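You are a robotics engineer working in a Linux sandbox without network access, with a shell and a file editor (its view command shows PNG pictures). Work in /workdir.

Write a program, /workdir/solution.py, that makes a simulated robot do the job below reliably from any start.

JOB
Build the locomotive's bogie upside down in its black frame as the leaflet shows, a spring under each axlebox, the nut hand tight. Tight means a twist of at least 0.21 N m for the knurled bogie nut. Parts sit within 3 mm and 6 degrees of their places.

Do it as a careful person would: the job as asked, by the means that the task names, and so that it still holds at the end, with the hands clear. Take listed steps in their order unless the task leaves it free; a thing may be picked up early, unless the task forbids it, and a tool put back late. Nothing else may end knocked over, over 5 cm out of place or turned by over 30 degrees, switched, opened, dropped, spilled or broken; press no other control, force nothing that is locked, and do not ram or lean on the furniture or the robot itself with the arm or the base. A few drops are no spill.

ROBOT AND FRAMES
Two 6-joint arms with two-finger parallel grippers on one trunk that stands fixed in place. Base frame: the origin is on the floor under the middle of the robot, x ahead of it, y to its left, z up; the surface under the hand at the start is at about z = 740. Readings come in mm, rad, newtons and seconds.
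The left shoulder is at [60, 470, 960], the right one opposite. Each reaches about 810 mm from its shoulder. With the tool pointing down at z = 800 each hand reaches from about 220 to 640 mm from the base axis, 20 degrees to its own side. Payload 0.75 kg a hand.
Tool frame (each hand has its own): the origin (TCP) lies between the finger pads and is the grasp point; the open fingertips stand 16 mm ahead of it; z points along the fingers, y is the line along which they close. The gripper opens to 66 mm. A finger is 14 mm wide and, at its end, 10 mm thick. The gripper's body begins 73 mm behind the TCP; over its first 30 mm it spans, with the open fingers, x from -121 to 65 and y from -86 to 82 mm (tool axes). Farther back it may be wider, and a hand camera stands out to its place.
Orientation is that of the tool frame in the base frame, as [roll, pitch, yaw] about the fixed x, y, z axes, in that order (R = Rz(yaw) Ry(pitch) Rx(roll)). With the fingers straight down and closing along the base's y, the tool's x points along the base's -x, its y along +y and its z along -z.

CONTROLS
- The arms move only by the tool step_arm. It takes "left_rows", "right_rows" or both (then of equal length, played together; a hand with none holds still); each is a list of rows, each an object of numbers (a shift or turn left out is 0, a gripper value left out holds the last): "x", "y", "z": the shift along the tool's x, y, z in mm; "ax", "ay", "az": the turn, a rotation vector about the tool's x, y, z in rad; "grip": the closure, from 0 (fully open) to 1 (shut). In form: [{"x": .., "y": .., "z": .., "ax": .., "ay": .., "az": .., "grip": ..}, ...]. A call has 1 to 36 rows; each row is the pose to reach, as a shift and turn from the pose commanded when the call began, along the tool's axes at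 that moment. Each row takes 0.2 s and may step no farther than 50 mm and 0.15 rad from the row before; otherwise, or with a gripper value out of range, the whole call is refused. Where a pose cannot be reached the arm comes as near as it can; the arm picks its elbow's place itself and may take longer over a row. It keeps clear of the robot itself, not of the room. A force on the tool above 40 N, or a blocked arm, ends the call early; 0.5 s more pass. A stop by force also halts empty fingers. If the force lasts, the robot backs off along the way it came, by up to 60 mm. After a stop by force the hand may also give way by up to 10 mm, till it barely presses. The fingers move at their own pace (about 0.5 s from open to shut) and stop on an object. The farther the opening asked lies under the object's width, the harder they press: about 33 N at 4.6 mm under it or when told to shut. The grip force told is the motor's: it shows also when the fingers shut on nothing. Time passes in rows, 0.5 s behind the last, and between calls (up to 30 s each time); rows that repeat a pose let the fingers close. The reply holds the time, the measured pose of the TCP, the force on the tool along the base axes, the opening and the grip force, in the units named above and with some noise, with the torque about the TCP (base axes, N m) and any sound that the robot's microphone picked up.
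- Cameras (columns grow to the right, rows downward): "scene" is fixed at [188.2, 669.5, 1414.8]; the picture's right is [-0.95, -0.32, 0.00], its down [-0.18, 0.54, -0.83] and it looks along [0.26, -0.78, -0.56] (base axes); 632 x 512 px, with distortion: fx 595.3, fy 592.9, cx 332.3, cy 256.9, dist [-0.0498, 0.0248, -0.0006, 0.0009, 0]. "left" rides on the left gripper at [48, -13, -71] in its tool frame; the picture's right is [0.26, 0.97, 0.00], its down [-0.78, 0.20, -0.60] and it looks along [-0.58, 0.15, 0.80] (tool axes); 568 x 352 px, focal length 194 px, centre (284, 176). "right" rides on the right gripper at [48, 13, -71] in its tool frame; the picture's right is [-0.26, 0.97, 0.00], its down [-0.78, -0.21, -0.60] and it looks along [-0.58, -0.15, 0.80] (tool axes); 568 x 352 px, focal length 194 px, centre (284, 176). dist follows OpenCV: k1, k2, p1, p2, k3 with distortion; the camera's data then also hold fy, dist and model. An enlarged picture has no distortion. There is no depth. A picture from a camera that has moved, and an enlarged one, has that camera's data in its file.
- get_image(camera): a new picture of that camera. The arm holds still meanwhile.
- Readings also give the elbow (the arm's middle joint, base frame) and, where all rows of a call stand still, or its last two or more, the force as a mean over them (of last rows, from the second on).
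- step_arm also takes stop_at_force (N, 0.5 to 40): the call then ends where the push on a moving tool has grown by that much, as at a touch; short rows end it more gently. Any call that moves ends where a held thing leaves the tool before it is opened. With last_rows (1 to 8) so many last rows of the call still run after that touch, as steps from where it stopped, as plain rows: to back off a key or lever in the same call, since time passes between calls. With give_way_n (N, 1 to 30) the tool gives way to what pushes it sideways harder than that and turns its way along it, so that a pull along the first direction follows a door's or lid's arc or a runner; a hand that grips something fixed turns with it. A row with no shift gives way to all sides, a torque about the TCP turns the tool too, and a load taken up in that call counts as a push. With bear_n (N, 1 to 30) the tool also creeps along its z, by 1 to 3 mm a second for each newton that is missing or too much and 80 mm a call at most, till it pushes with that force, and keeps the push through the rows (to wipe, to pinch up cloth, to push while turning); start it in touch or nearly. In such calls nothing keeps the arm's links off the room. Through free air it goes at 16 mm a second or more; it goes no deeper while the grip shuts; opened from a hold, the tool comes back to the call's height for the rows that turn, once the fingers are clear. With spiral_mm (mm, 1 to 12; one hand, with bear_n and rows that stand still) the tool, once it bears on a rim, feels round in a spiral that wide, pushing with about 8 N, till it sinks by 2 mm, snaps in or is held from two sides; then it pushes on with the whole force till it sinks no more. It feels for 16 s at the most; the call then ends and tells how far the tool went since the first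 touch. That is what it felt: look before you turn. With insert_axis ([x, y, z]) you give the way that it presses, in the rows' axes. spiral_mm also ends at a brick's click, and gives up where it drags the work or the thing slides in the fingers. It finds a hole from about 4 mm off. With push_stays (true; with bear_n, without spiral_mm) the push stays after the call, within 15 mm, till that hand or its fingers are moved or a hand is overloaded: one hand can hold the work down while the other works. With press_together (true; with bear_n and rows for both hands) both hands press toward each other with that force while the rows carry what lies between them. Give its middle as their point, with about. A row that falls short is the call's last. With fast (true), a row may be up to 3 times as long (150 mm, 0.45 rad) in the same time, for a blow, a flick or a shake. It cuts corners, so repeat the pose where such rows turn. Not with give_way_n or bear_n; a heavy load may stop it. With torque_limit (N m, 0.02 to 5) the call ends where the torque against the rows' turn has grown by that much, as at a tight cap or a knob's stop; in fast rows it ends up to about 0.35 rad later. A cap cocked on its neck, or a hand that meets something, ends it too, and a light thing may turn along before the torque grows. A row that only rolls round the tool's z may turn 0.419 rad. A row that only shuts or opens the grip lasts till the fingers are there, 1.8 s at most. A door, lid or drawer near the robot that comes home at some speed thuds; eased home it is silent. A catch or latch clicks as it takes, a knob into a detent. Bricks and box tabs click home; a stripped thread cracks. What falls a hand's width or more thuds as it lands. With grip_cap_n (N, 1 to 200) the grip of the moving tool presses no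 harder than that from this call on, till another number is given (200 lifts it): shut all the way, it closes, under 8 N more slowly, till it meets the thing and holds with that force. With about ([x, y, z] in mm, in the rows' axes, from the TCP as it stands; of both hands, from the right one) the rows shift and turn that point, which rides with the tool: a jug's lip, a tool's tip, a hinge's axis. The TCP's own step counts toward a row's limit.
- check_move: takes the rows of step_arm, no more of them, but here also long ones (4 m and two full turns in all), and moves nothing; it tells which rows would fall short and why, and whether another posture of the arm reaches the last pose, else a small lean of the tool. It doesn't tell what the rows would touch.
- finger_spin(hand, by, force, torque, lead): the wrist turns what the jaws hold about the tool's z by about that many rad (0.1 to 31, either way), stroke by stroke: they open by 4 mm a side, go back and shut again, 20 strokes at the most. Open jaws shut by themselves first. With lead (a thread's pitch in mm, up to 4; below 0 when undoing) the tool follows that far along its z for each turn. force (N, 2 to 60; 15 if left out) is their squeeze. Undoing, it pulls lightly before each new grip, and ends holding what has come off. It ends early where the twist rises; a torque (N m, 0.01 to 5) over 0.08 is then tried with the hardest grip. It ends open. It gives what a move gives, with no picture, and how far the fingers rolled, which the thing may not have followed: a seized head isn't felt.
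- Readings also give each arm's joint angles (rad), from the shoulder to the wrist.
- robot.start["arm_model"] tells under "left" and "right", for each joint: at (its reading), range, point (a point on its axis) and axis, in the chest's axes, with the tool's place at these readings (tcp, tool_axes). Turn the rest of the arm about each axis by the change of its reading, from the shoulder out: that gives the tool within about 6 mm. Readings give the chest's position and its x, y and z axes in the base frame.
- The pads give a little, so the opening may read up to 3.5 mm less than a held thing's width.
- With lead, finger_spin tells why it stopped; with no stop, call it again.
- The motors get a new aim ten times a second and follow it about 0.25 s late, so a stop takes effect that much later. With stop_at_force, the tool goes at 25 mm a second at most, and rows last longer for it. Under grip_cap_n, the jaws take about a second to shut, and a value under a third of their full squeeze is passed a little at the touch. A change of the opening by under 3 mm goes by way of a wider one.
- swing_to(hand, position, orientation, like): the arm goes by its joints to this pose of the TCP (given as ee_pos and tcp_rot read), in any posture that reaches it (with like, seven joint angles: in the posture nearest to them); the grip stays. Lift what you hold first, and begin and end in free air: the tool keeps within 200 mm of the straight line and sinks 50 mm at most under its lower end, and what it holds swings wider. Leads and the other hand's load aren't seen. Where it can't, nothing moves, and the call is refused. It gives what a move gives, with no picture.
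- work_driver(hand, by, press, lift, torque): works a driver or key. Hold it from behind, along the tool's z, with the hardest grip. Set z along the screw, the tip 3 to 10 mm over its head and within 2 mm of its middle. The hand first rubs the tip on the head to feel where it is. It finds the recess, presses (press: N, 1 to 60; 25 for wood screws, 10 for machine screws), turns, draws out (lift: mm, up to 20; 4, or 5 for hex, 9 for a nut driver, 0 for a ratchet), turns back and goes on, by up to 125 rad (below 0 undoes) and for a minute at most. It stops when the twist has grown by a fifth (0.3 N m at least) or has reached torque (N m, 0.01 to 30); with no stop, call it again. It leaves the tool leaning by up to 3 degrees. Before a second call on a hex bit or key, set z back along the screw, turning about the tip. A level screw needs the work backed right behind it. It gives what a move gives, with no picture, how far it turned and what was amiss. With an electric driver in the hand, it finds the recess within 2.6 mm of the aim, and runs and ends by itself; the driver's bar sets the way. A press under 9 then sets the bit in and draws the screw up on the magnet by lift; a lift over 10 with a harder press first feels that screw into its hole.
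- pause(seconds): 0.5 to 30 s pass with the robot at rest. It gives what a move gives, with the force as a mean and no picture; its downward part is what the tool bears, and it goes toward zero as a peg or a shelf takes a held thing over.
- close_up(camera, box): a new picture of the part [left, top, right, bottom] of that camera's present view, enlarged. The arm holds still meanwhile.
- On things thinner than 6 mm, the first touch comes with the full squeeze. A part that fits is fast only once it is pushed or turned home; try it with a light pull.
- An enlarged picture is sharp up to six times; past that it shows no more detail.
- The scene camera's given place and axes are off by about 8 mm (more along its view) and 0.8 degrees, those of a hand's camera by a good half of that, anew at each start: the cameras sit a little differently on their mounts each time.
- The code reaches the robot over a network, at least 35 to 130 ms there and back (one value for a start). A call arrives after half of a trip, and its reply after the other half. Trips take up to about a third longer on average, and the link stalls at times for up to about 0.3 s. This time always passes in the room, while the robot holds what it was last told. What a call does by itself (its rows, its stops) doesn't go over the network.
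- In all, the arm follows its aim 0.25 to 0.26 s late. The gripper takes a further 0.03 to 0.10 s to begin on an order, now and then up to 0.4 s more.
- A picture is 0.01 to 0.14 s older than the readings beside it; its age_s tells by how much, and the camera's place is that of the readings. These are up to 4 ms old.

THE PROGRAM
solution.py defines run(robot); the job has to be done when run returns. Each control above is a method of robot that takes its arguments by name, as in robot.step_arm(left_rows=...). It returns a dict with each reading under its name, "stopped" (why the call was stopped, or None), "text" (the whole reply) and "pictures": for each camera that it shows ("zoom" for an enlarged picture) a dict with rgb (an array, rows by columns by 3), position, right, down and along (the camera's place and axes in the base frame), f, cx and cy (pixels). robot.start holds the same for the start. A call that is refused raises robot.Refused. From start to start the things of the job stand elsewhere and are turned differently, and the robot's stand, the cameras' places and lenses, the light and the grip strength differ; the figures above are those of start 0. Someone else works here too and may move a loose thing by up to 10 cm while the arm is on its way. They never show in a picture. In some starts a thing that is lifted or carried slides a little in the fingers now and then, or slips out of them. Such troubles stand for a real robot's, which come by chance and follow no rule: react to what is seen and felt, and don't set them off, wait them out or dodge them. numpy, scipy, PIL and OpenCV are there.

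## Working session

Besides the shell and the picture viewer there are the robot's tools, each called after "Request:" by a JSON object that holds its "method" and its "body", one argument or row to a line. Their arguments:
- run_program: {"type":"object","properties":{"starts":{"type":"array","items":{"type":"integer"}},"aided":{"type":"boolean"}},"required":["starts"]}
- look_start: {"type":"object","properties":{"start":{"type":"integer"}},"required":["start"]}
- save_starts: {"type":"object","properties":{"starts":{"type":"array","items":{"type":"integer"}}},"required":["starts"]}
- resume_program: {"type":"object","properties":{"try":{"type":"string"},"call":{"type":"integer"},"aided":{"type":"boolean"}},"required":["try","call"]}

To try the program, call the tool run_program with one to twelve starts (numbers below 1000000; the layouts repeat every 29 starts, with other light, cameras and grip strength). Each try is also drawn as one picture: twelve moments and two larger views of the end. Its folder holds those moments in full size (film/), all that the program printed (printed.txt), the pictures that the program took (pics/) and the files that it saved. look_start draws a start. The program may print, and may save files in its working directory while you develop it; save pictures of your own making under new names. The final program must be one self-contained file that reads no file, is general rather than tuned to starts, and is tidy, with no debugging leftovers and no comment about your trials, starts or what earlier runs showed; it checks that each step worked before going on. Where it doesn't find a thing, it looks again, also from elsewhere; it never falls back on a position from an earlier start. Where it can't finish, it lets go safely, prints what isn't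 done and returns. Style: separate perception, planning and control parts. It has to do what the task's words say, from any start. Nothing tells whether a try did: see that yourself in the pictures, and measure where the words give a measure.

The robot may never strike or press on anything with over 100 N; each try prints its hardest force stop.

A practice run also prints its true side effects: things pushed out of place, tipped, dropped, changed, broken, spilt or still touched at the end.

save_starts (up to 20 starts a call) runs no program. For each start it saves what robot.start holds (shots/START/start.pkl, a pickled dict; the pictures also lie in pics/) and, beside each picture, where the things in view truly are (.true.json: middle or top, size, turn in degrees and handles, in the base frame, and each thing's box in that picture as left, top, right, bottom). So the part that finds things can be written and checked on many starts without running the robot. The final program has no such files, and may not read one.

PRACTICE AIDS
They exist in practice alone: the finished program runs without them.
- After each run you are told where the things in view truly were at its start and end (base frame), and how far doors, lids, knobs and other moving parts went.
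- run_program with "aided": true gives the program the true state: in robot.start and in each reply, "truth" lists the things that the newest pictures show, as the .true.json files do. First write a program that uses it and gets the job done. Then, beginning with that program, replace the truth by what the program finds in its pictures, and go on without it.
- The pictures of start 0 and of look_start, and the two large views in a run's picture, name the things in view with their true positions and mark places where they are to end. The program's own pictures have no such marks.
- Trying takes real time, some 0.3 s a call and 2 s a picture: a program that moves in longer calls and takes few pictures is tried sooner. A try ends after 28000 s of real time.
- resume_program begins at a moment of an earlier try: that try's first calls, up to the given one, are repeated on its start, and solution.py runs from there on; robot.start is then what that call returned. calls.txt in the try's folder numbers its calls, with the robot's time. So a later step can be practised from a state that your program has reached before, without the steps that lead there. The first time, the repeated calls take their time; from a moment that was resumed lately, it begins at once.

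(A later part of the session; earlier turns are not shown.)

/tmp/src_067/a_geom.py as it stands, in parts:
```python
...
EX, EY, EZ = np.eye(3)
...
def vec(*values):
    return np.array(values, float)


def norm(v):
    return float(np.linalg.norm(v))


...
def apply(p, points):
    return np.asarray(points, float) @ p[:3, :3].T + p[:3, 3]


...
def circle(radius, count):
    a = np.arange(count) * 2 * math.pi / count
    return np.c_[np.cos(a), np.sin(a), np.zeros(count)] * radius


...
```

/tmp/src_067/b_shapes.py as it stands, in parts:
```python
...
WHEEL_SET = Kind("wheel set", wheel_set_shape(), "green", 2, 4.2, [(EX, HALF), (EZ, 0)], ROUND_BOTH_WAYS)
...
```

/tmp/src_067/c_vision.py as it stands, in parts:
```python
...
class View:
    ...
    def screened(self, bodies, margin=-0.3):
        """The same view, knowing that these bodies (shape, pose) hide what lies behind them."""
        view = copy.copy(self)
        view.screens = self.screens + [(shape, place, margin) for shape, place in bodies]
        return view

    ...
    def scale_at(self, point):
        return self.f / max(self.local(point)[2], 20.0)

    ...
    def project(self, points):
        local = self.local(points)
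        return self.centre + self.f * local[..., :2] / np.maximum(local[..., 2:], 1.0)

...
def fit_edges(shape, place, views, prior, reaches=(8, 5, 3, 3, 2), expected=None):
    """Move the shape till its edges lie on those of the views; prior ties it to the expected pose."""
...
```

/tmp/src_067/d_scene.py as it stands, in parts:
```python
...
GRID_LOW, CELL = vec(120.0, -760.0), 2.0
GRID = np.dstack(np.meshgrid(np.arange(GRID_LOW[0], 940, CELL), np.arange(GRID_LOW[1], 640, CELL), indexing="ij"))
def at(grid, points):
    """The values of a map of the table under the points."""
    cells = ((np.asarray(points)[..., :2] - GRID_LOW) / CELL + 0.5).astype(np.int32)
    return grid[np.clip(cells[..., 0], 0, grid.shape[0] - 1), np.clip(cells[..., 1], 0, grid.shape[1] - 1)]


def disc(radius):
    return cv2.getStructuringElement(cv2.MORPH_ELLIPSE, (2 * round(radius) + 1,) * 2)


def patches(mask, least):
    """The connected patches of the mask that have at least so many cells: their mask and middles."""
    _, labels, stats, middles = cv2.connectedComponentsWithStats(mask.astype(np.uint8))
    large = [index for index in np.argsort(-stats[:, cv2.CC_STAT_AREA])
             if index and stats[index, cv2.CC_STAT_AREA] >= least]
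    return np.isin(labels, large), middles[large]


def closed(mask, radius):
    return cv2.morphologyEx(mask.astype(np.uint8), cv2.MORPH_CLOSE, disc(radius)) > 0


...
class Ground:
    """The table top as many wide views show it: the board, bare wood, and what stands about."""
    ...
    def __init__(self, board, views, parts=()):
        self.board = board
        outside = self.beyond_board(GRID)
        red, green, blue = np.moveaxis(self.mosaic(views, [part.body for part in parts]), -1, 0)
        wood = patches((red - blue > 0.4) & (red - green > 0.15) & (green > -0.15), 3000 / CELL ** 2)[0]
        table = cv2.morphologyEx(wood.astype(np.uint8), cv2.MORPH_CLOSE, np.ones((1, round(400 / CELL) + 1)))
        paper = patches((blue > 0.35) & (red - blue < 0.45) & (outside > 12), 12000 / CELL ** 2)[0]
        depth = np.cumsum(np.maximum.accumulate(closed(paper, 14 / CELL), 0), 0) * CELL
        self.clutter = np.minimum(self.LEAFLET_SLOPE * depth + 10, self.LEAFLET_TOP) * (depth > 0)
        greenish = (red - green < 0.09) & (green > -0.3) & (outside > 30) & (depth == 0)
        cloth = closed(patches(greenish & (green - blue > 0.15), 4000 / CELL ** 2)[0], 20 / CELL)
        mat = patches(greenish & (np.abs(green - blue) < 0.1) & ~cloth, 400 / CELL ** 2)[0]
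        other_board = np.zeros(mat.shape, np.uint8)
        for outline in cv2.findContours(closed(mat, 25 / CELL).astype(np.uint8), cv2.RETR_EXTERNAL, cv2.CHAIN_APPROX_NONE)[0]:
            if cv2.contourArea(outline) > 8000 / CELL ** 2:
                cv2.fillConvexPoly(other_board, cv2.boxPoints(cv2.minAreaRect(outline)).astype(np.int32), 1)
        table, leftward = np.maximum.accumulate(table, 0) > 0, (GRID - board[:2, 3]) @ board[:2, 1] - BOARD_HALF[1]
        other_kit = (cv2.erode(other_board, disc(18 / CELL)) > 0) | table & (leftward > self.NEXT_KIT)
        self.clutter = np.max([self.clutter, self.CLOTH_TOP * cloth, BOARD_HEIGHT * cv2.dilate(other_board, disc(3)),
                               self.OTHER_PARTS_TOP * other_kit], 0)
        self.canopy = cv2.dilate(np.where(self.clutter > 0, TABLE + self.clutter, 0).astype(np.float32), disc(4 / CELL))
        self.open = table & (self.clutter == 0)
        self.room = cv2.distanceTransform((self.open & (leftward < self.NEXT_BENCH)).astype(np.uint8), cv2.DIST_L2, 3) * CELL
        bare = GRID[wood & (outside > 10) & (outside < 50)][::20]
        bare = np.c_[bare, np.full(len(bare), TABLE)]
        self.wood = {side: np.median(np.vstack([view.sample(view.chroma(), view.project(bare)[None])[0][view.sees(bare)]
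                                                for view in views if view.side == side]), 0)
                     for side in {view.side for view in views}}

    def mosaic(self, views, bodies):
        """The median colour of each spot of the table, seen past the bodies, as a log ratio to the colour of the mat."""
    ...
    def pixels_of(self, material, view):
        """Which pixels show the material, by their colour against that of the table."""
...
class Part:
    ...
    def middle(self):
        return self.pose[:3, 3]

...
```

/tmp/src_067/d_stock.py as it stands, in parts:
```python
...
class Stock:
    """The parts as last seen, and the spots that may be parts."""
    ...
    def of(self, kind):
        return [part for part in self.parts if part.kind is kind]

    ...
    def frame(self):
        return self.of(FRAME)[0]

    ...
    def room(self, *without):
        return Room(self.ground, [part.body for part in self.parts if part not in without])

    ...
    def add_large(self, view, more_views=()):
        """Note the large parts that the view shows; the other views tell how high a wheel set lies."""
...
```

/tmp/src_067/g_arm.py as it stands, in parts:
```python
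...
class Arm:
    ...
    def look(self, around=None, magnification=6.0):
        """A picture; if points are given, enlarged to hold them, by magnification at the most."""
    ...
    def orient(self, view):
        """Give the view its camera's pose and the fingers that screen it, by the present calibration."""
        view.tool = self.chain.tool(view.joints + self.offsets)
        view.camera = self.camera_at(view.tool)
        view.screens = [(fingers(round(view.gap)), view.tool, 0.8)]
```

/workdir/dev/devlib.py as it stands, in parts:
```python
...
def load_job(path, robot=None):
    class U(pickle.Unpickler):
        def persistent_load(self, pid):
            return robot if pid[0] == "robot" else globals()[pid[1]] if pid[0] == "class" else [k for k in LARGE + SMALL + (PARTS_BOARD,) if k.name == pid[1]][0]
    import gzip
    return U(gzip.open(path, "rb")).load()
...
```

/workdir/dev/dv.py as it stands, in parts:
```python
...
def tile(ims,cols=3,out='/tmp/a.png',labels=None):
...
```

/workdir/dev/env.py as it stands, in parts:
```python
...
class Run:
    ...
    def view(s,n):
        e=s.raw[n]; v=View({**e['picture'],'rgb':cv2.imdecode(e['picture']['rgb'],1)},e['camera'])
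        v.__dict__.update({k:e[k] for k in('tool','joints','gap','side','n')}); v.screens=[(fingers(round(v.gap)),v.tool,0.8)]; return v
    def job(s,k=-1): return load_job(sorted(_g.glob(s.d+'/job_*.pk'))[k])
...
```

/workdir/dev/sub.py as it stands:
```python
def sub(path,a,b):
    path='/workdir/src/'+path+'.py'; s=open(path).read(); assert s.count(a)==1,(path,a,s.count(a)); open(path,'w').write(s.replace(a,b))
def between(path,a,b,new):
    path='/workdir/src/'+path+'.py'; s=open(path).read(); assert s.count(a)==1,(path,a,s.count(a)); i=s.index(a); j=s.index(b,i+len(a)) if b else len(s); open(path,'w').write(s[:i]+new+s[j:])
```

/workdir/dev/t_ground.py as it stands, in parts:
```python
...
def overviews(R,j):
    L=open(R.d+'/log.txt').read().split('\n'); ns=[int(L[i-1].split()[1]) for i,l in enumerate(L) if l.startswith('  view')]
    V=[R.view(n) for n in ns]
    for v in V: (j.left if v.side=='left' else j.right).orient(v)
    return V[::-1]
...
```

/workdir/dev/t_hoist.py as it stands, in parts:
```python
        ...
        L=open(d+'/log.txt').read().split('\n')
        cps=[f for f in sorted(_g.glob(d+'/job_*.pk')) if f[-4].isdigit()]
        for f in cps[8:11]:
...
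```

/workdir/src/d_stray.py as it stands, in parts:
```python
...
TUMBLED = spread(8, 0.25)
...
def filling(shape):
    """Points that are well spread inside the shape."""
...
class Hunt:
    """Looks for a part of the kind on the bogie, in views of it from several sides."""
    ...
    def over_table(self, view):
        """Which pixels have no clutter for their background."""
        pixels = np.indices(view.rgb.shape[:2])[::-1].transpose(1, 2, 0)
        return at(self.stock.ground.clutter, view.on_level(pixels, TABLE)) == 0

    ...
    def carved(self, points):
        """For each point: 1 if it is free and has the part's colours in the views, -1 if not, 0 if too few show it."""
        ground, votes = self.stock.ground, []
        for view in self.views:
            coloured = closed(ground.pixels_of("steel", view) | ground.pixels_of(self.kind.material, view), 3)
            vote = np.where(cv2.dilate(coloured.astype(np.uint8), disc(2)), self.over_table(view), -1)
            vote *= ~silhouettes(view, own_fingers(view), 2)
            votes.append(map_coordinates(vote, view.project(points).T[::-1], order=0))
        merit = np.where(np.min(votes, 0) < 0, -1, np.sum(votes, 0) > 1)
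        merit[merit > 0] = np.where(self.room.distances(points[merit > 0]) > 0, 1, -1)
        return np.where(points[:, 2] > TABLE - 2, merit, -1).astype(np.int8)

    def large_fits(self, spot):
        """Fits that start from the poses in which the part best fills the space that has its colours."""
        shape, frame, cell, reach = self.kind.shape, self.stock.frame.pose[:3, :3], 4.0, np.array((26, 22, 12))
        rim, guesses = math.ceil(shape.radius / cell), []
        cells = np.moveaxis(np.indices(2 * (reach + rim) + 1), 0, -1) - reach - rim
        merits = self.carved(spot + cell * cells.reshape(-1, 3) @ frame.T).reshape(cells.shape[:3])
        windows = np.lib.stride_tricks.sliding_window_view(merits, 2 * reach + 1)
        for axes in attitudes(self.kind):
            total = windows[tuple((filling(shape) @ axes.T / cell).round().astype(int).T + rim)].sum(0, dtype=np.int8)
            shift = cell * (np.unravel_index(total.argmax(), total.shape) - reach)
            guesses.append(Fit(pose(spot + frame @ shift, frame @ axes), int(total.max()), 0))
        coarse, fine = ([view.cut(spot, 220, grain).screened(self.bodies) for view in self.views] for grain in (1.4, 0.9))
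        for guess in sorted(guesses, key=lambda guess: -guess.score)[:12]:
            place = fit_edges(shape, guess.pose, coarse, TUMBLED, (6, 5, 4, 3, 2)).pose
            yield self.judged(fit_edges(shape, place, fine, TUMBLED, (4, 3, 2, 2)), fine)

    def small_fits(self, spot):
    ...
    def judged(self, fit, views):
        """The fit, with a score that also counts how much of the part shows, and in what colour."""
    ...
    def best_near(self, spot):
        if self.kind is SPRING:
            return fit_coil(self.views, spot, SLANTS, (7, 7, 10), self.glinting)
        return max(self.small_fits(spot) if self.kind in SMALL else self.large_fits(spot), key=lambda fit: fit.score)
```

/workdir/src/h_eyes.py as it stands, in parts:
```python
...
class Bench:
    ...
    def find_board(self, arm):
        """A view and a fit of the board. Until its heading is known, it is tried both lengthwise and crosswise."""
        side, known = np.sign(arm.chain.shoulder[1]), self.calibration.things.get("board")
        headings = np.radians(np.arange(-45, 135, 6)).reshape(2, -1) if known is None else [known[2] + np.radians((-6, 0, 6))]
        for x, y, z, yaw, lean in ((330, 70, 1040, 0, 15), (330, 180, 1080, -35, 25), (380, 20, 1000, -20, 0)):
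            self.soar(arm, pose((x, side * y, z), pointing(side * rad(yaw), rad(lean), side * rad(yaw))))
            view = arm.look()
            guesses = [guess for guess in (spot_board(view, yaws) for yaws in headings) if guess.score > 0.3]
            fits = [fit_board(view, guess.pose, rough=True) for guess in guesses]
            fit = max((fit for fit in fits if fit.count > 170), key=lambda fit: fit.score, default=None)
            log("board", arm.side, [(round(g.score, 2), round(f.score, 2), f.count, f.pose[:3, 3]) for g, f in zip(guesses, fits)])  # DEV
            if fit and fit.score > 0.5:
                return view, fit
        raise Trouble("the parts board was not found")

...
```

```bash
cd /workdir; cat > /tmp/b.py <<'E'
exec(open('/workdir/dev/t_plan.py').read().split("if __name__")[0])
log=lambda *a:None
R=Run('055_49'); fs=sorted(_g.glob(R.d+'/job_*hunt.pk')); print(fs)
j=load_job(fs[0]); S=j.stock; H=Hunt(WHEEL_SET,[R.view(n) for n in (135,137,139)],S); T=H.best_near(S.frame.middle+55*EZ).pose
print((H.carved(apply(T,filling(WHEEL_SET.shape)))+1).tolist().count(2),np.bincount(H.carved(apply(T,filling(WHEEL_SET.shape)))+1))
j=load_job(fs[1]); S=j.stock; V=[R.view(n) for n in (149,151,153)]; H=Hunt(WHEEL_SET,V,S)
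print(np.bincount(H.carved(apply(T,filling(WHEEL_SET.shape)))+1), [(p.kind.name,p.middle.round()) for p in S.of(WHEEL_SET)])
ims=[]
for v in V:
    m=closed(S.ground.pixels_of('steel',v)|S.ground.pixels_of('green',v),3); im=v.rgb.copy(); im[m]=(255,0,255); im[m&~H.over_table(v)]=(0,0,255)
    for u,w in v.project(apply(T,filling(WHEEL_SET.shape))).round().astype(int): cv2.circle(im,(int(u),int(w)),2,(255,255,0),-1)
    ims.append(cv2.resize(im,None,fx=.8,fy=.8))
tile(ims,3,labels=['']*3)
E
python3 /tmp/b.py
```

```text
['/workdir/runs/055_start49/job_0574hunt.pk', '/workdir/runs/055_start49/job_0601hunt.pk']
48 [34  8 48]
[24  1 65] [('wheel set', array([417., 175., 789.]))]
```

View /tmp/a.png

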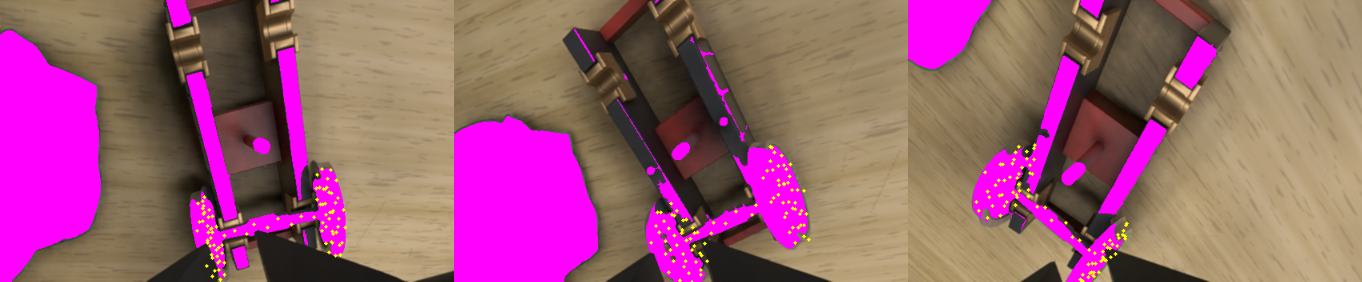

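```bash
cd /workdir; cat > /tmp/e.py <<'E'
exec(open('dev/sub.py').read())
sub('d_stray','''            vote = np.where(cv2.dilate(coloured.astype(np.uint8), disc(2)), self.over_table(view), -1)
''','''            coloured = cv2.dilate(coloured.astype(np.uint8), disc(2.2 * view.scale_at(self.stock.frame.middle + 50 * EZ)))
            vote = np.where(coloured, self.over_table(view), -1)
''')
E
python3 /tmp/e.py; (python3 /tmp/a.py 0 > /tmp/o0 2>&1 &  python3 /tmp/a.py 1 > /tmp/o1 2>&1; wait); sort /tmp/o0 /tmp/o1
cat > /tmp/b.py <<'E'
exec(open('/workdir/dev/t_plan.py').read().split("if __name__")[0])
ims=[];lab=[]
for r in ['055_49']+['064_%d'%n for n in range(78,87)]+['067_%d'%n for n in (87,88,89,90,92,93,94,95,96)]+['063_%d'%n for n in (68,69,70,71,73)]:
    j=Run(r).job(0); S=j.stock; c=S.ground.clutter
    im=np.dstack([np.clip(c*1.5,0,255),S.ground.open*90,(S.room().tops>0)*255]).astype(np.uint8)[::-1,::-1]
    ims.append(cv2.resize(im,None,fx=340/im.shape[1],fy=340/im.shape[1],interpolation=cv2.INTER_AREA)); lab.append(r)
tile(ims,4,labels=lab)
E
python3 /tmp/b.py
```

```text
055_49 wheel set False 135 0.63 [ 0.63  0.62  0.17 -0.1 ] [63. -1. 49.] 9.0s 6 5 6 6 6 6 6 6 6 4 6 6
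055_49 wheel set False 149 0.57 [ 0.57  0.65  0.26 -1.31] [59. -3. 49.] 6.2s 5 2 2 0 5 5 5 1 0 0 1 0
062_66 wheel set False 164 0.03 [  0.21   0.12   0.06 -10.  ] [-100.   91.  106.] 3.3s 0 0 0 0 0 0 0 0 -2 0 0 0
062_66 wheel set False 188 0.00 [ 0.33  0.07  0.   -0.22] [-97. -66.  95.] 3.4s 0 0 0 0 0 -1 -1 0 0 0 0 0
062_66 wheel set False 226 0.00 [ 0.33  0.11  0.   -0.46] [-100.  -80.   78.] 4.4s 0 -1 0 0 0 0 0 0 0 0 0 0
064_82 wheel set False 178 0.00 [  0.21   0.04   0.   -10.  ] [-99.  91.  78.] 4.5s 0 0 0 0 0 0 0 0 0 0 0 0
064_82 wheel set False 202 -0.07 [0.18 0.74 0.   2.91] [14. 66. 92.] 5.9s -1 0 -1 -1 -1 -1 -1 -1 -1 -1 -1 -1
064_85 keep plate False 175 0.14 [0.34 0.21 0.49 0.21] [ 96. -19.  91.] 4.2s 0 1 1 0 1 1 -7 1 1 0 1 0
064_85 keep plate False 189 0.16 [ 0.36  0.24  0.48 -2.26] [104. -55.  89.] 4.0s 1 -17 0 0 0 0 0 0 0 0 0 0
064_85 wheel set True 175 0.62 [ 0.62  0.57  0.22 -0.98] [-60.   0.  42.] 7.3s 6 6 6 6 6 6 5 4 5 6 4 6
064_85 wheel set True 189 0.63 [ 0.63  0.53  0.16 -1.2 ] [-59.   0.  43.] 7.1s 6 6 6 6 6 3 6 6 6 6 4 6
067_96 keep plate False 153 0.82 [ 0.82  0.81  0.97 -2.33] [60.  2. 61.] 10.0s 8 8 8 8 8 8 8 2 8 8 8 0
067_96 keep plate False 167 0.75 [ 0.75  0.78  0.92 -2.53] [60.  1. 61.] 7.8s 1 7 1 1 2 7 1 1 7 0 4 1
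067_96 keep plate False 191 0.72 [ 0.72  0.69  0.96 -2.93] [60.  1. 63.] 7.0s 7 7 7 0 1 7 1 1 7 2 7 7
067_96 keep plate False 229 0.78 [ 0.78  0.78  0.94 -3.06] [60.  1. 62.] 7.1s 2 2 2 1 3 1 0 0 0 0 0 7
067_96 keep plate False 285 0.86 [ 0.86  0.67  0.96 -0.93] [60. -1. 58.] 8.0s 8 8 8 8 8 8 8 8 8 8 8 8
067_96 keep plate False 341 0.81 [ 0.81  0.77  0.96 -2.82] [59.  1. 61.] 8.2s 8 8 8 8 8 8 0 8 8 8 0 8
067_96 keep plate False 397 0.78 [ 0.78  0.78  0.95 -3.1 ] [60.  0. 63.] 7.5s 7 0 7 1 7 0 1 7 7 7 1 2
067_96 wheel set True 153 0.61 [ 0.61  0.69  0.14 -0.34] [-60.  -0.  43.] 7.9s 6 6 6 6 6 6 5 6 3 3 6 5
067_96 wheel set True 167 0.43 [ 0.43  0.68  0.22 -2.15] [-60.  -1.  49.] 8.2s 0 3 4 2 -1 4 4 3 2 0 0 0
```

View /tmp/a.png

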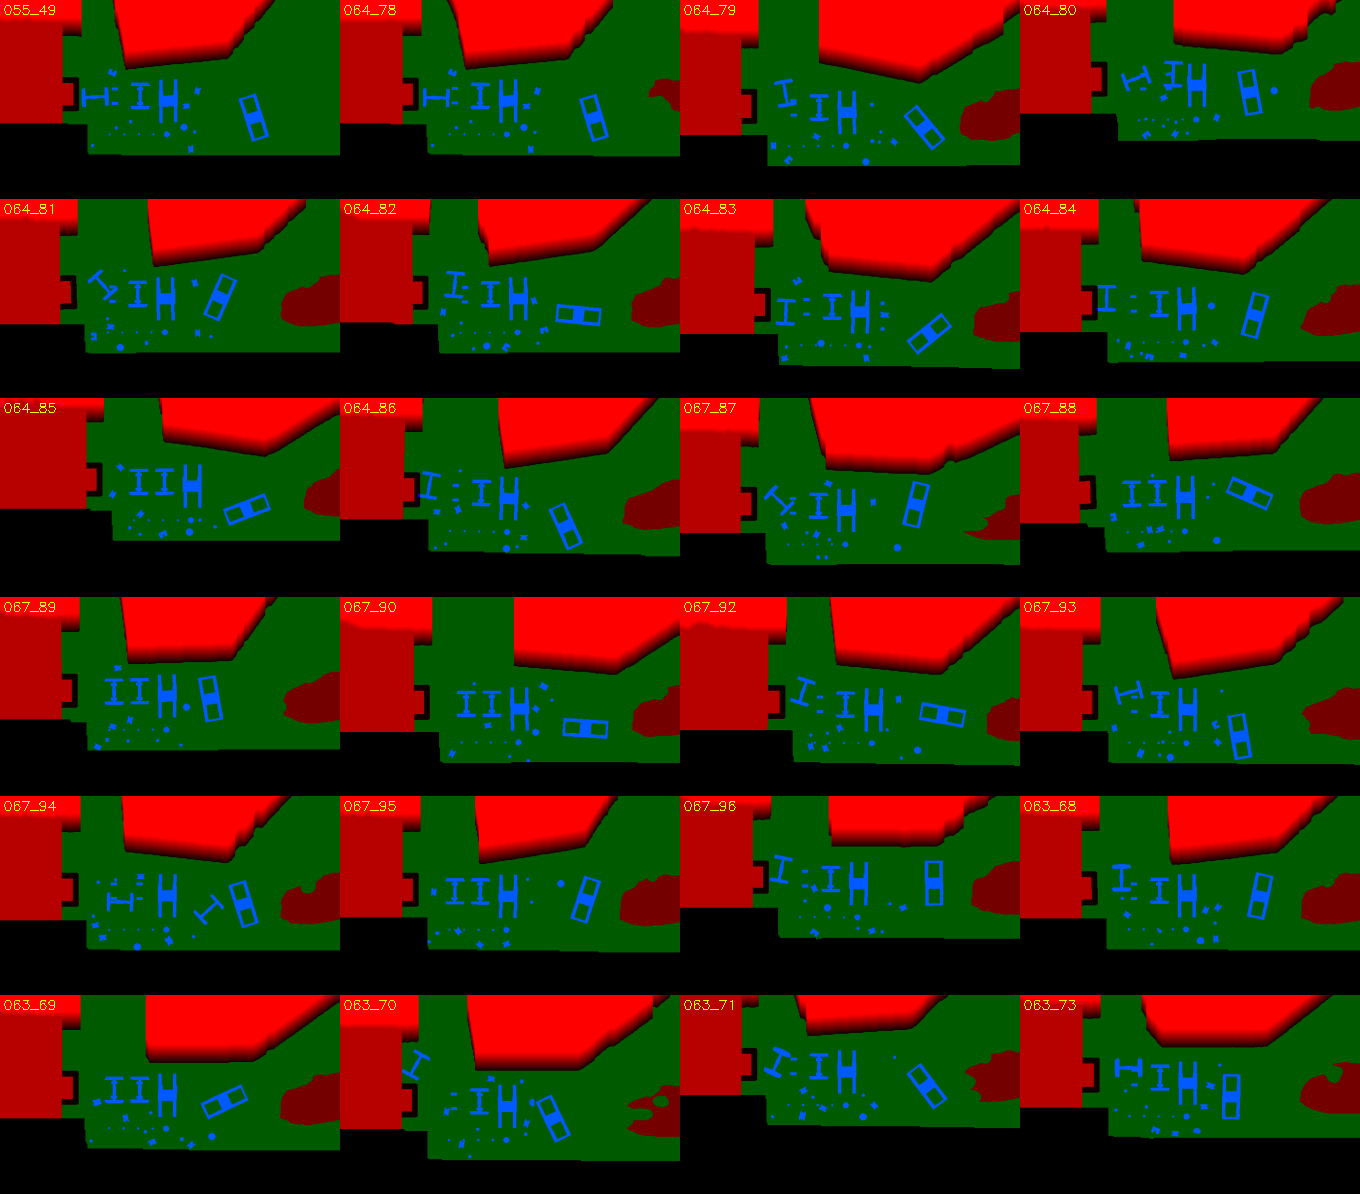

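```bash
cd /workdir; cat > /tmp/e.py <<'E'
exec(open('dev/sub.py').read())
sub('d_stray','''        for guess in sorted(guesses, key=lambda guess: -guess.score)[:12]:
            place = fit_edges(shape, guess.pose, coarse, TUMBLED, (6, 5, 4, 3, 2)).pose
            yield self.judged(fit_edges(shape, place, fine, TUMBLED, (4, 3, 2, 2)), fine)
''','''        for views, count, reaches in ((coarse, 30, (6, 5, 4, 3, 2)), (fine, 5, (4, 3, 2, 2))):
            guesses = [self.judged(fit_edges(shape, guess.pose, views, TUMBLED, reaches), views)
                       for guess in sorted(guesses, key=lambda guess: -guess.score)[:count]]
        return guesses
''')
E
python3 /tmp/e.py; (python3 /tmp/a.py 0 > /tmp/o0 2>&1 &  python3 /tmp/a.py 1 > /tmp/o1 2>&1; wait); sort /tmp/o0 /tmp/o1
cat > /tmp/b.py <<'E'
exec(open('/workdir/dev/t_plan.py').read().split("if __name__")[0])
ims=[];lab=[]
for r in ['055_49','064_78','063_70','067_87']:
    R=Run(r); j=R.job(0); S=j.stock
    V=[R.view(n) for n in range(1,25) if R.raw[n]['picture']['f']<200][:18]
    for v in V: {'left':j.left,'right':j.right}[v.side].orient(v)
    M=S.ground.mosaic(V,[p.body for p in S.parts]); red,green,blue=np.moveaxis(M,-1,0)
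    im=np.clip(110*np.exp(M),0,255).astype(np.uint8)[::-1,::-1]; ims.append(cv2.resize(im,None,fx=560/im.shape[1],fy=560/im.shape[1],interpolation=cv2.INTER_AREA)); lab.append(r)
    for p in ((430,-660),(470,-680),(400,-700),(520,-680)): print(r,p,at(red,vec(*p,0)).round(2),at(green,vec(*p,0)).round(2),at(blue,vec(*p,0)).round(2))
tile(ims,2,labels=lab)
E
python3 /tmp/b.py
```

```text
055_49 wheel set False 135 0.62 [0.62 0.63 0.17 0.31] [63. -1. 49.] 11.6s 6 6 6 6 6
055_49 wheel set False 149 0.58 [ 0.58  0.65  0.26 -1.39] [59. -3. 49.] 9.3s 5 5 5 5 5
062_66 wheel set False 164 0.03 [  0.21   0.12   0.06 -10.  ] [-100.   91.  106.] 4.8s 0 0 0 0 0
062_66 wheel set False 188 0.00 [ 0.33  0.07  0.   -0.22] [-97. -66.  95.] 4.2s 0 0 0 0 0
062_66 wheel set False 226 0.00 [ 0.33  0.11  0.   -0.46] [-100.  -80.   78.] 5.3s 0 0 0 0 0
064_82 wheel set False 178 0.00 [  0.21   0.04   0.   -10.  ] [-99.  91.  78.] 5.6s 0 0 0 0 0
064_82 wheel set False 202 -0.03 [0.23 0.49 0.   2.03] [69. 76. 50.] 7.8s 0 0 0 0 0
064_85 keep plate False 175 0.14 [0.34 0.21 0.49 0.21] [ 96. -19.  91.] 5.1s 1 1 1 1 1
064_85 keep plate False 189 0.16 [ 0.36  0.24  0.48 -2.26] [104. -55.  89.] 4.9s 1 0 0 0 0
064_85 wheel set True 175 0.62 [ 0.62  0.57  0.22 -1.03] [-60.   0.  43.] 10.8s 6 6 6 6 5
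064_85 wheel set True 189 0.63 [ 0.63  0.53  0.16 -1.23] [-59.   0.  43.] 11.5s 6 6 6 6 6
067_96 keep plate False 153 0.82 [ 0.82  0.81  0.97 -2.13] [60.  2. 61.] 16.0s 8 8 8 8 8
067_96 keep plate False 167 0.75 [ 0.75  0.78  0.92 -2.53] [60.  1. 61.] 14.3s 7 7 7 7 7
067_96 keep plate False 191 0.72 [ 0.72  0.68  0.96 -2.9 ] [60.  1. 63.] 13.4s 7 7 7 7 7
067_96 keep plate False 229 0.78 [ 0.78  0.78  0.94 -2.86] [60.  1. 62.] 13.2s 7 7 7 7 7
067_96 keep plate False 285 0.86 [ 0.86  0.67  0.96 -0.93] [60. -1. 58.] 13.2s 8 8 8 8 8
067_96 keep plate False 341 0.81 [ 0.81  0.77  0.96 -3.01] [59.  1. 61.] 13.3s 8 8 8 8 8
067_96 keep plate False 397 0.78 [ 0.78  0.78  0.95 -3.32] [60.  0. 63.] 9.3s 7 7 7 7 7
067_96 wheel set True 153 0.61 [ 0.61  0.69  0.14 -0.34] [-60.  -0.  43.] 12.6s 6 6 6 6 6
067_96 wheel set True 167 0.43 [ 0.43  0.68  0.22 -2.15] [-60.  -1.  49.] 12.4s 4 4 4 3 3
055_49 (430, -660) -0.19 -0.05 -0.33
055_49 (470, -680) -0.06 0.15 -0.14
055_49 (400, -700) 0.6 0.27 0.02
055_49 (520, -680) -0.19 -0.0 -0.29
064_78 (430, -660) 0.01 0.22 -0.11
064_78 (470, -680) 0.04 0.26 -0.05
064_78 (400, -700) 0.71 0.38 0.13
064_78 (520, -680) -0.36 -0.17 -0.47
063_70 (430, -660) 0.01 0.21 -0.09
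063_70 (470, -680) -0.14 0.06 -0.24
063_70 (400, -700) -0.32 -0.03 -0.37
063_70 (520, -680) -0.53 -0.29 -0.62
067_87 (430, -660) -0.03 0.15 -0.12
067_87 (470, -680) -0.37 -0.13 -0.46
067_87 (400, -700) 0.04 0.22 -0.09
067_87 (520, -680) -0.47 -0.25 -0.58
```

View /tmp/a.png

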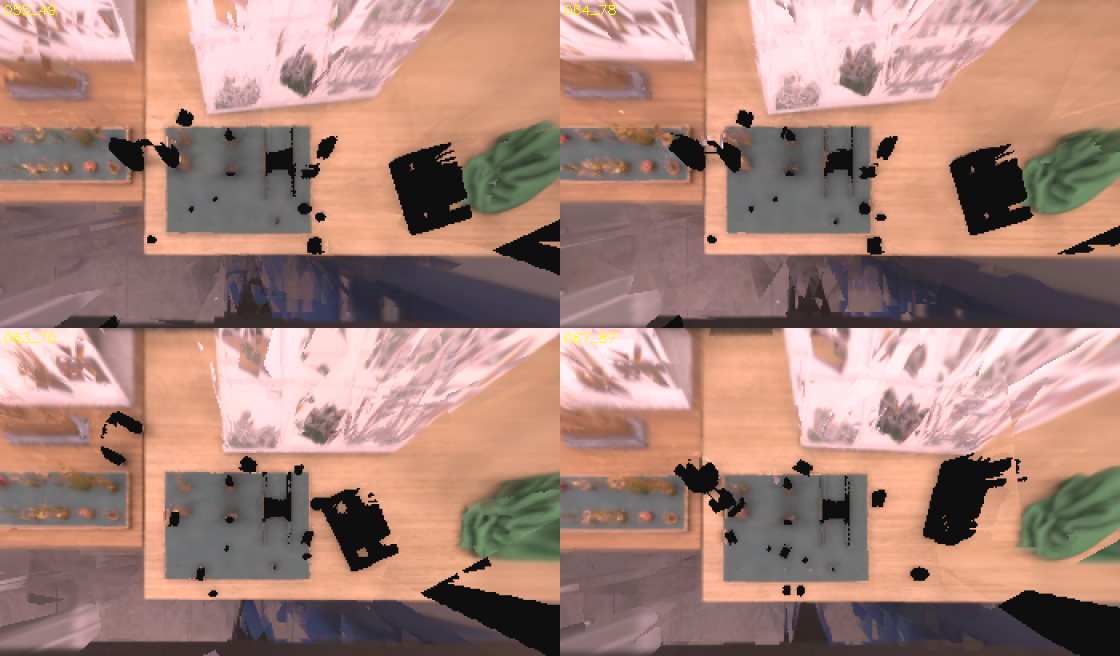

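```bash
cd /workdir; cat > /tmp/e.py <<'E'
exec(open('dev/sub.py').read())
sub('d_scene','''        greenish = (red - green < 0.09) & (green > -0.3) & (outside > 30) & (depth == 0)
        cloth = closed(patches(greenish & (green - blue > 0.15), 4000 / CELL ** 2)[0], 20 / CELL)
        mat = patches(greenish & (np.abs(green - blue) < 0.1) & ~cloth, 400 / CELL ** 2)[0]
''','''        greenish, lit = (red - green < 0.09) & (outside > 30) & (depth == 0), green > -0.3
        folds = patches(greenish & (green - blue > 0.15) & (green > -1), 9000 / CELL ** 2)[0]
        cloth = closed(folds | patches(greenish & lit & (green - blue > 0.15), 4000 / CELL ** 2)[0], 20 / CELL)
        mat = patches(greenish & lit & (np.abs(green - blue) < 0.1) & ~cloth, 400 / CELL ** 2)[0]
''')
E
python3 /tmp/e.py; cat > /tmp/b.py <<'E'
exec(open('/workdir/dev/t_plan.py').read().split("if __name__")[0])
ns={**globals()}; exec(open('/tmp/src_067/d_scene.py').read(),ns); Old=ns['Ground']
out=[]
for d in (['/workdir/runs/055_start49']+sorted(_g.glob('/workdir/runs/06[2347]_*')))[int(sys.argv[1])::2]:
    r=os.path.basename(d).replace('_start','_')
    if not _g.glob(d+'/job_*.pk'): continue
    R=Run(r); j=R.job(0); S=j.stock
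    V=[R.view(n) for n in range(1,25) if R.raw[n]['picture']['f']<200]
    for v in V: {'left':j.left,'right':j.right}[v.side].orient(v)
    s=r
    for parts in ([],S.parts):
        a,b=Old(S.ground.board,V,parts),Ground(S.ground.board,V,parts); D=GRID[a.clutter!=b.clutter]
        s+=' %d'%(len(D)*CELL**2)+(' y<%d'%D[:,1].max() if len(D) else '')
    out.append(s)
print(' | '.join(out))
E
(python3 /tmp/b.py 0 > /tmp/o0 2>&1 &  python3 /tmp/b.py 1 > /tmp/o1 2>&1; wait); cat /tmp/o0 /tmp/o1
```

```text
055_49 120 y<-590 92 y<-592 | 062_59 0 104 y<-612 | 062_61 0 0 | 062_63 348 y<-706 100 y<-706 | 062_65 0 16 y<-590 | 062_67 0 2004 y<-642 | 063_69 0 32 y<-616 | 063_71 352 y<-558 524 y<-606 | 063_73 0 0 | 063_75 0 28 y<-666 | 063_77 0 1400 y<-602 | 064_74 972 y<-602 764 y<-606 | 064_79 188 y<-610 172 y<-610 | 064_81 0 0 | 064_83 0 0 | 064_85 20 y<-736 20 y<-736 | 067_87 12 y<-646 208 y<-600 | 067_89 0 0 | 067_93 0 48 y<-620 | 067_95 0 436 y<-630
062_58 0 456 y<-586 | 062_60 52 y<-590 56 y<-590 | 062_62 0 0 | 062_64 0 0 | 062_66 0 0 | 063_68 1920 y<-586 840 y<-614 | 063_70 0 0 | 063_72 0 1492 y<-610 | 063_74 1520 y<-600 1444 y<-586 | 063_76 0 0 | 064_72 0 1452 y<-612 | 064_78 140 y<-594 0 | 064_80 0 0 | 064_82 124 y<-648 124 y<-648 | 064_84 0 0 | 064_86 0 0 | 067_88 0 68 y<-604 | 067_90 3700 y<-668 3800 y<-670 | 067_92 0 0 | 067_94 2216 y<-616 36 y<-608 | 067_96 0 0
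```

```bash
cd /workdir; cat > /tmp/b.py <<'E'
exec(open('/workdir/dev/t_plan.py').read().split("if __name__")[0])
ims=[];lab=[]
for r in ['055_49','064_78','063_70']:
    R=Run(r); j=R.job(0); S=j.stock
    for skip in ((2,14),()):
        V=[R.view(n) for n in range(1,25) if R.raw[n]['picture']['f']<200 and n not in skip]
        for v in V: {'left':j.left,'right':j.right}[v.side].orient(v)
        M=S.ground.mosaic(V,[p.body for p in S.parts]); G=Ground(S.ground.board,V,S.parts)
        im=np.clip(110*np.exp(M),0,255).astype(np.uint8); im[cv2.morphologyEx((G.clutter>0).astype(np.uint8),cv2.MORPH_GRADIENT,disc(1))>0]=(255,0,0); im=im[::-1,::-1]; ims.append(cv2.resize(im,None,fx=500/im.shape[1],fy=500/im.shape[1],interpolation=cv2.INTER_AREA)); lab.append(r+str(skip))
tile(ims,2,labels=lab)
E
python3 /tmp/b.py
```

```text
(no output)
```

View /tmp/a.png

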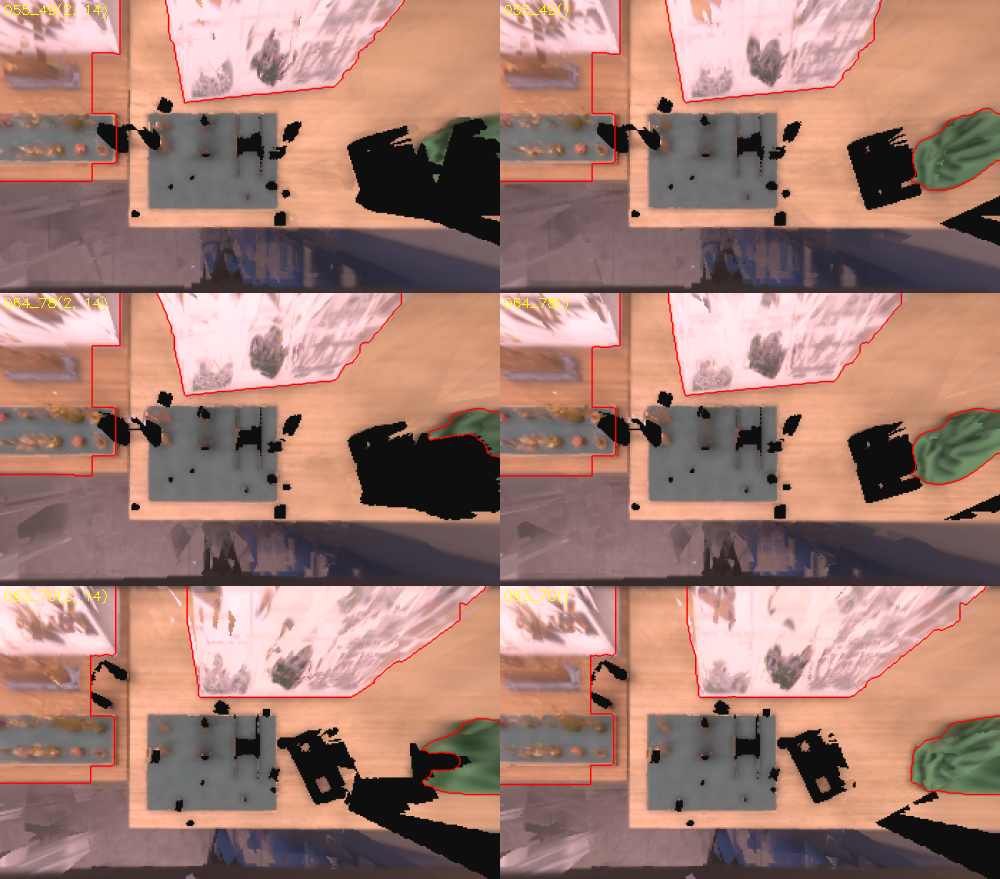

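```bash
cd /workdir; cp /tmp/src_067/d_scene.py src/d_scene.py; cat > /tmp/e.py <<'E'
exec(open('dev/sub.py').read())
sub('h_eyes','''            view = arm.look()
            guesses =''','''            view = arm.look()
            self.overviews.append((arm, view))
            guesses =''')
E
python3 /tmp/e.py; cat src/d_stock.py; cat > /tmp/b.py <<'E'
exec(open('/workdir/dev/t_plan.py').read().split("if __name__")[0])
log=lambda *a:None
for d in (['/workdir/runs/055_start49']+sorted(_g.glob('/workdir/runs/06[47]_*')))[int(sys.argv[1])::2]:
    r=os.path.basename(d).replace('_start','_')
    if not _g.glob(d+'/job_*.pk'): continue
    R=Run(r); j=R.job(0); S=j.stock
    V=[R.view(n) for n in range(24,0,-1) if R.raw[n]['picture']['f']<200]
    for v in V: {'left':j.left,'right':j.right}[v.side].orient(v)
    N=Stock(Ground(S.ground.board,V))
    for v in V: N.add_large(v.screened([]),V)
    print(r,[(p.kind.name[:2],round(min(norm(p.middle-q.middle) for q in S.of(p.kind)),1)) for p in N.parts],flush=True)
E
(python3 /tmp/b.py 0 > /tmp/o0 2>&1 &  python3 /tmp/b.py 1 > /tmp/o1 2>&1; wait); cat /tmp/o0 /tmp/o1 | sed 's/np.float64//g'
```

```text
# ======================================================================================
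# Perception: keeping track of the parts
# ======================================================================================

SURE = {FRAME: 0.55, WHEEL_SET: 0.45, KEEP_PLATE: 0.55, SPRING: 0.66, AXLEBOX: 0.62, WASHER: 0.74, NUT: 0.66}
DOUBTFUL = 0.45
FRAME_NEARBY = spread((8, 8, 3), (0.012, 0.012, 0.08))


def turned_spread(axes, shift, angle):
    """Like spread, with the deviations given along the axes."""
    both = np.kron(np.eye(2), axes[:3, :3])
    return both @ spread(shift, angle) @ both.T


class Stock:
    """The parts as last seen, and the spots that may be parts."""

    def __init__(self, ground):
        self.ground, self.parts, self.doubts = ground, [], []

    def of(self, kind):
        return [part for part in self.parts if part.kind is kind]

    @property
    def frame(self):
        return self.of(FRAME)[0]

    def loose(self):
        return [part for part in self.parts if part.seat is None and part.kind is not FRAME]

    def riders(self):
        return [part for part in self.parts if part.seat and part.kind is not SPRING]

    def in_frame(self, part):
        """Whether the part lies within the frame or on top of the bogie."""
        half = BOGIE_HALF + 12 if self.ground.float_of(*part.body) > 5 else FRAME.shape.high[:2] - 2
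        return any(np.all(np.abs(apply(inverse(frame.pose), part.middle)[:2]) < half) for frame in self.of(FRAME))

    def missing(self):
        return [kind for kind in (*LARGE, WASHER, NUT, AXLEBOX, SPRING) if len(self.of(kind)) < kind.count]

    def room(self, *without):
        return Room(self.ground, [part.body for part in self.parts if part not in without])

    def bodies(self, *without):
        return self.room(*without).bodies + [(RIM, self.ground.board)]

    def move_frame(self, place):
        self.frame.pose = place
        for part in self.parts:
            if part.seat:
                part.pose = place @ part.seat.pose

    def move_board(self, place):
        change = place @ inverse(self.ground.board)
        for part in self.loose():
            if self.ground.beyond_board(part.middle) < 0:
                part.pose = change @ part.pose
        self.ground.board = place

    def relocate(self, kind, place):
        """Note a new place of the frame or the board, and of what rides on it."""
        (self.move_frame if kind is FRAME else self.move_board)(place)

    def note(self, kind, fit):
        """Take a fit for a part if it is good and no better one stands in its place, else for a doubt."""
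        part = Part(kind, fit)
        rivals = [other for other in self.parts if other.kind.shape.distance([apply(inverse(other.pose), part.middle)])[0] < 2.5]
        if fit.score < DOUBTFUL or any(other.kind in LARGE or other.seat or other.margin >= part.margin for other in rivals):
            return
        if part.margin < 0:
            self.doubts.append(part)
        else:
            self.parts = [other for other in self.parts if other not in rivals] + [part]

    def add_large(self, view, more_views=()):
        """Note the large parts that the view shows; the other views tell how high a wheel set lies."""
        for kind in LARGE:
            if kind in self.missing():
                explained = silhouettes(view, own_fingers(view) + [part.body for part in self.parts], 4)
                for fit in find_large(kind, view, self.ground, explained):
                    if kind in self.missing() and all(norm(part.middle - fit.pose[:3, 3]) > 45 for part in self.of(kind)):
                        if kind is WHEEL_SET and more_views:
                            fit.pose = self.triangulate(fit.pose, view.eye, more_views)
                        self.parts.append(Part(kind, fit))

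    def triangulate(self, place, eye, views):
        """The pose of a wheel set that suits all the views best."""
        views = [view.screened(self.room().bodies) for view in views if view.sees(place[None, :3, 3], 40)[0]]
        fits = [fit_edges(WHEEL_SET.shape, start, views[::1 + len(views) // 6], ANY_POSE, (5, 3, 2, 2))
                for start in self.ground.wheel_set_rests(place, eye)]
        log("large", [(round(fit.score, 2), fit.pose[:3, 3] - place[:3, 3]) for fit in fits])  # DEV
        return max(fits, key=lambda fit: fit.score).pose

    def spots(self, kind, view):
        """Where the view shows what may be another part of the kind."""
        margin = 2 * view.scale_at(view.on_level(view.size / 2, TABLE))
        return spots_of(kind, view, self.ground, silhouettes(view, self.bodies() + own_fingers(view), margin))

    def refit(self, part, view):
        """The fit of a loose part near where it was last seen."""
        propped = self.ground.float_of(*part.body) > 2 or part.kind.rest_of(part.pose)[2] > rad(8)
        if self.in_frame(part) and part.kind is SPRING and propped:
            axes = [part.pose[:3, 2], *SLANTS[np.abs(SLANTS @ part.pose[:3, 2]) > 0.9]]
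            return fit_coil([view], part.middle, axes, (6, 6, 0), [other.body for other in self.of(SPRING) if other is not part])
        if self.in_frame(part) and (part.kind in LARGE or propped):
            return self.fit_seated(part, view)
        if part.kind in SMALL:
            return recognise(part.kind, view, part.middle, self.ground, self.bodies(part), part.pose)
        view, shape = view.screened(self.room(part).bodies), part.kind.shape
        starts = (part.pose, slide_search(shape, part.pose, view, 20 * view.scale_at(part.middle)).pose)
        starts = [fit_edges(shape, start, [view], spread((15, 15, 4), 0.15), (14, 10, 7)).pose for start in starts]
        return max((fit_lying(part.kind, start, view, self.ground) for start in starts), key=lambda fit: fit.score)

    def hunt_frame(self, view):
        """The fit of the frame after it has been moved."""
        frame = self.frame
        guesses = [flat_pose(*frame.middle[:2] + (x, y), yaw_of(frame.pose) + yaw)
                   for x in (-70, 0, 70) for y in (-70, 0, 70) for yaw in np.radians(np.arange(-84, 85, 8))]
        guesses = [guess for guess in guesses if view.sees(guess[None, :3, 3] + 30 * EZ, 20)[0]] or [frame.pose]
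        fits, before = [], frame.pose
        for slid in best_slides(FRAME.shape, guesses, view.screened([part.body for part in self.loose()]), 42, 4):
            self.move_frame(self.ground.lay(FRAME, slid.pose, view.eye))
            fits.append(self.refit_frame([view]))
        self.move_frame(before)
        return max(fits, key=lambda fit: fit.score * (fit.count > 300))

    def refit_frame(self, views):
        """The fit of the frame near where it was last seen; the first view is a wide one."""
        frame = self.frame
        wide = views[0].screened([part.body for part in self.loose()], 2.0).screened([part.body for part in self.riders()])
        expected = flat_pose(*frame.middle[:2], yaw_of(frame.pose))
        fit = fit_edges(FRAME.shape, frame.pose, [wide], FRAME_NEARBY, (7, 5, 3, 2), expected)
        if fit.score < SURE[FRAME] + 0.1:
            slid = slide_search(FRAME.shape, frame.pose, wide, 25 * wide.scale_at(frame.middle)).pose
            fit = max(fit, fit_edges(FRAME.shape, slid, [wide], FRAME_NEARBY, (14, 10, 7, 5, 3, 2), expected), key=lambda fit: fit.score)
        fit.pose = self.fit_bogie(fit.pose, views, (4, 3, 3)).pose
        return fit

    def refit_board(self, view):
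        view = view.screened(self.room().bodies).showing(greenness(view), 0.3)
        return fit_edges(BOARD, self.ground.board, [view], LYING_FLAT, (16, 12, 9, 6, 4, 3, 2, 2))

    def fit_bogie(self, start, views, reaches):
        """The fit of the frame together with the parts that show in it."""
        whole = Group([(FRAME.shape, np.eye(4))] + [(part.kind.shape, part.seat.pose) for part in self.riders()])
        views = [view.screened([part.body for part in self.loose()], 3.0) for view in views]
        return fit_edges(whole, start, views, FRAME_NEARBY, reaches, flat_pose(*self.frame.middle[:2], yaw_of(self.frame.pose)))

    def fit_seated(self, part, view):
        """The fit of a part near where it should sit; a wheel set may also hang by one hub on its axlebox."""
        view, shape, reaches = view.screened(self.room(part).bodies), part.kind.shape, (10, 7, 5, 3, 3, 2)
        fit = fit_edges(shape, part.pose, [view], spread(3, 0.1), reaches)
        slid = slide_search(shape, part.pose, view, 6 * view.scale_at(part.middle)).pose
        others = [fit_edges(shape, slid, [view], spread(4, 0.1), reaches, part.pose)]
        for end in (part.pose[:3, 2], -part.pose[:3, 2]) if part.kind is WHEEL_SET else ():
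            hung = nudged(part.pose, np.r_[5.5 * EZ - 2 * end, rad(9) * np.cross(end, EZ)])
            others.append(fit_edges(shape, hung, [view], spread(4, 0.1), reaches))
        fit = max([fit] + [other for other in others if other.score > fit.score + 0.08], key=lambda fit: fit.score)
        fit.pose = aligned(part.kind, fit.pose, part.pose)
        return fit


def slips_of(kind):
    """How a held part may be off its grasp: along the tool's x and z, and by a swing (degrees).

    A spring's picture does not tell its distance well enough to allow for both shifts at once.
    """
    if kind is SPRING:
        return np.array([(x, 0, 0) for x in np.arange(-2.5, 2.1, 0.25)] + [(0, z, 0) for z in np.arange(2.75, 7.1, 0.25)])
    swings = np.arange(-20, 21, 2 if kind in LARGE else 4)
    return np.stack(np.meshgrid(np.arange(-6, 6.1, 0.5), np.arange(-8 if kind is NUT else -3, 8.1, 0.5), swings), -1).reshape(-1, 3)


def fit_held(kind, view, grasp):
    """The fit of the part between the fingers, where it may have slid or swung from the given grasp."""
    expected, pad, slips = view.tool @ inverse(grasp), min(inverse(grasp)[2, 3], TIP - 4) * EZ, slips_of(kind)
    changes = np.tile(np.eye(4), (len(slips), 1, 1))
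    changes[:, :3, :3] = Rotation.from_euler("y", slips[:, 2:], degrees=True).as_matrix()
    changes[:, :3, 3] = pad - changes[:, :3, :3] @ pad + slips[:, :2] @ np.array([EX, EZ])
    changes, unlikely = grasp @ changes @ inverse(grasp), 0.015 * np.linalg.norm(slips / (1.5, 2.5, 6 if kind in LARGE else 1.3), axis=1)
    view = view.cut(expected[:3, 3], 2.5 * kind.shape.radius + 12, 0.15)
    merit, fits = edge_support(kind.shape, expected, view, changes) - unlikely, []
    prior = turned_spread(view.tool, (1.0, 0.4, 0.3 if kind is SPRING else 0.7), (0.02, 0.05 if kind in LARGE else 0.015, 0.02))
    for _ in range(4):
        best = merit.argmax()
        fit = fit_edges(kind.shape, expected @ changes[best], [view], prior, (3, 3, 2, 2))
        fits.append((fit.score - unlikely[best], fit))
        merit[(np.abs(slips - slips[best]) < (1.2, 2.2, 6)).all(1)] = -1
    fit = max(fits, key=lambda entry: entry[0])[1]
    fit.pose = aligned(kind, fit.pose, expected)
    return fit
055_49 [('wh', 0.9), ('ke', 0.0), ('wh', 6.3), ('fr', 0.0)]
064_74 [('wh', 0.0), ('ke', 0.0), ('fr', 2.6), ('wh', 0.2)]
064_79 [('ke', 0.0), ('wh', 0.6), ('wh', 0.8), ('fr', 2.5)]
064_81 [('wh', 0.5), ('wh', 0.2), ('ke', 0.0), ('fr', 1.5)]
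064_83 [('fr', 0.0), ('ke', 0.0), ('wh', 1.6), ('wh', 0.4)]
064_85 [('wh', 0.0), ('wh', 1.3), ('ke', 0.0), ('fr', 0.0)]
067_87 [('ke', 0.0), ('wh', 0.6), ('wh', 2.1), ('fr', 0.8)]
067_89 [('wh', 0.6), ('wh', 1.2), ('ke', 0.0), ('fr', 0.0)]
067_93 [('fr', 0.0), ('ke', 0.0), ('wh', 1.5), ('wh', 10.4)]
067_95 [('wh', 1.5), ('wh', 0.2), ('ke', 0.0), ('fr', 0.0)]
064_72 [('wh', 0.8), ('wh', 0.1), ('fr', 0.0), ('ke', 0.0)]
064_78 [('wh', 0.1), ('ke', 0.0), ('wh', 7.4), ('fr', 0.0)]
064_80 [('wh', 0.5), ('ke', 0.0), ('fr', 0.1), ('wh', 0.3)]
064_82 [('fr', 0.0), ('wh', 0.6), ('ke', 0.0), ('wh', 1.0)]
064_84 [('ke', 0.0), ('wh', 1.0), ('wh', 2.1), ('fr', 4.8)]
064_86 [('wh', 0.2), ('ke', 0.0), ('fr', 0.0), ('wh', 0.6)]
067_88 [('wh', 0.3), ('ke', 0.0), ('fr', 0.0), ('wh', 0.0)]
067_90 [('fr', 0.0), ('ke', 0.0), ('wh', 0.5), ('wh', 1.2)]
067_92 [('fr', 0.0), ('wh', 0.3), ('ke', 0.0), ('wh', 0.2)]
067_94 [('wh', 1.3), ('ke', 0.0), ('wh', 0.5)]
067_96 [('wh', 1.0), ('ke', 0.0), ('wh', 12.7), ('fr', 0.0)]
```

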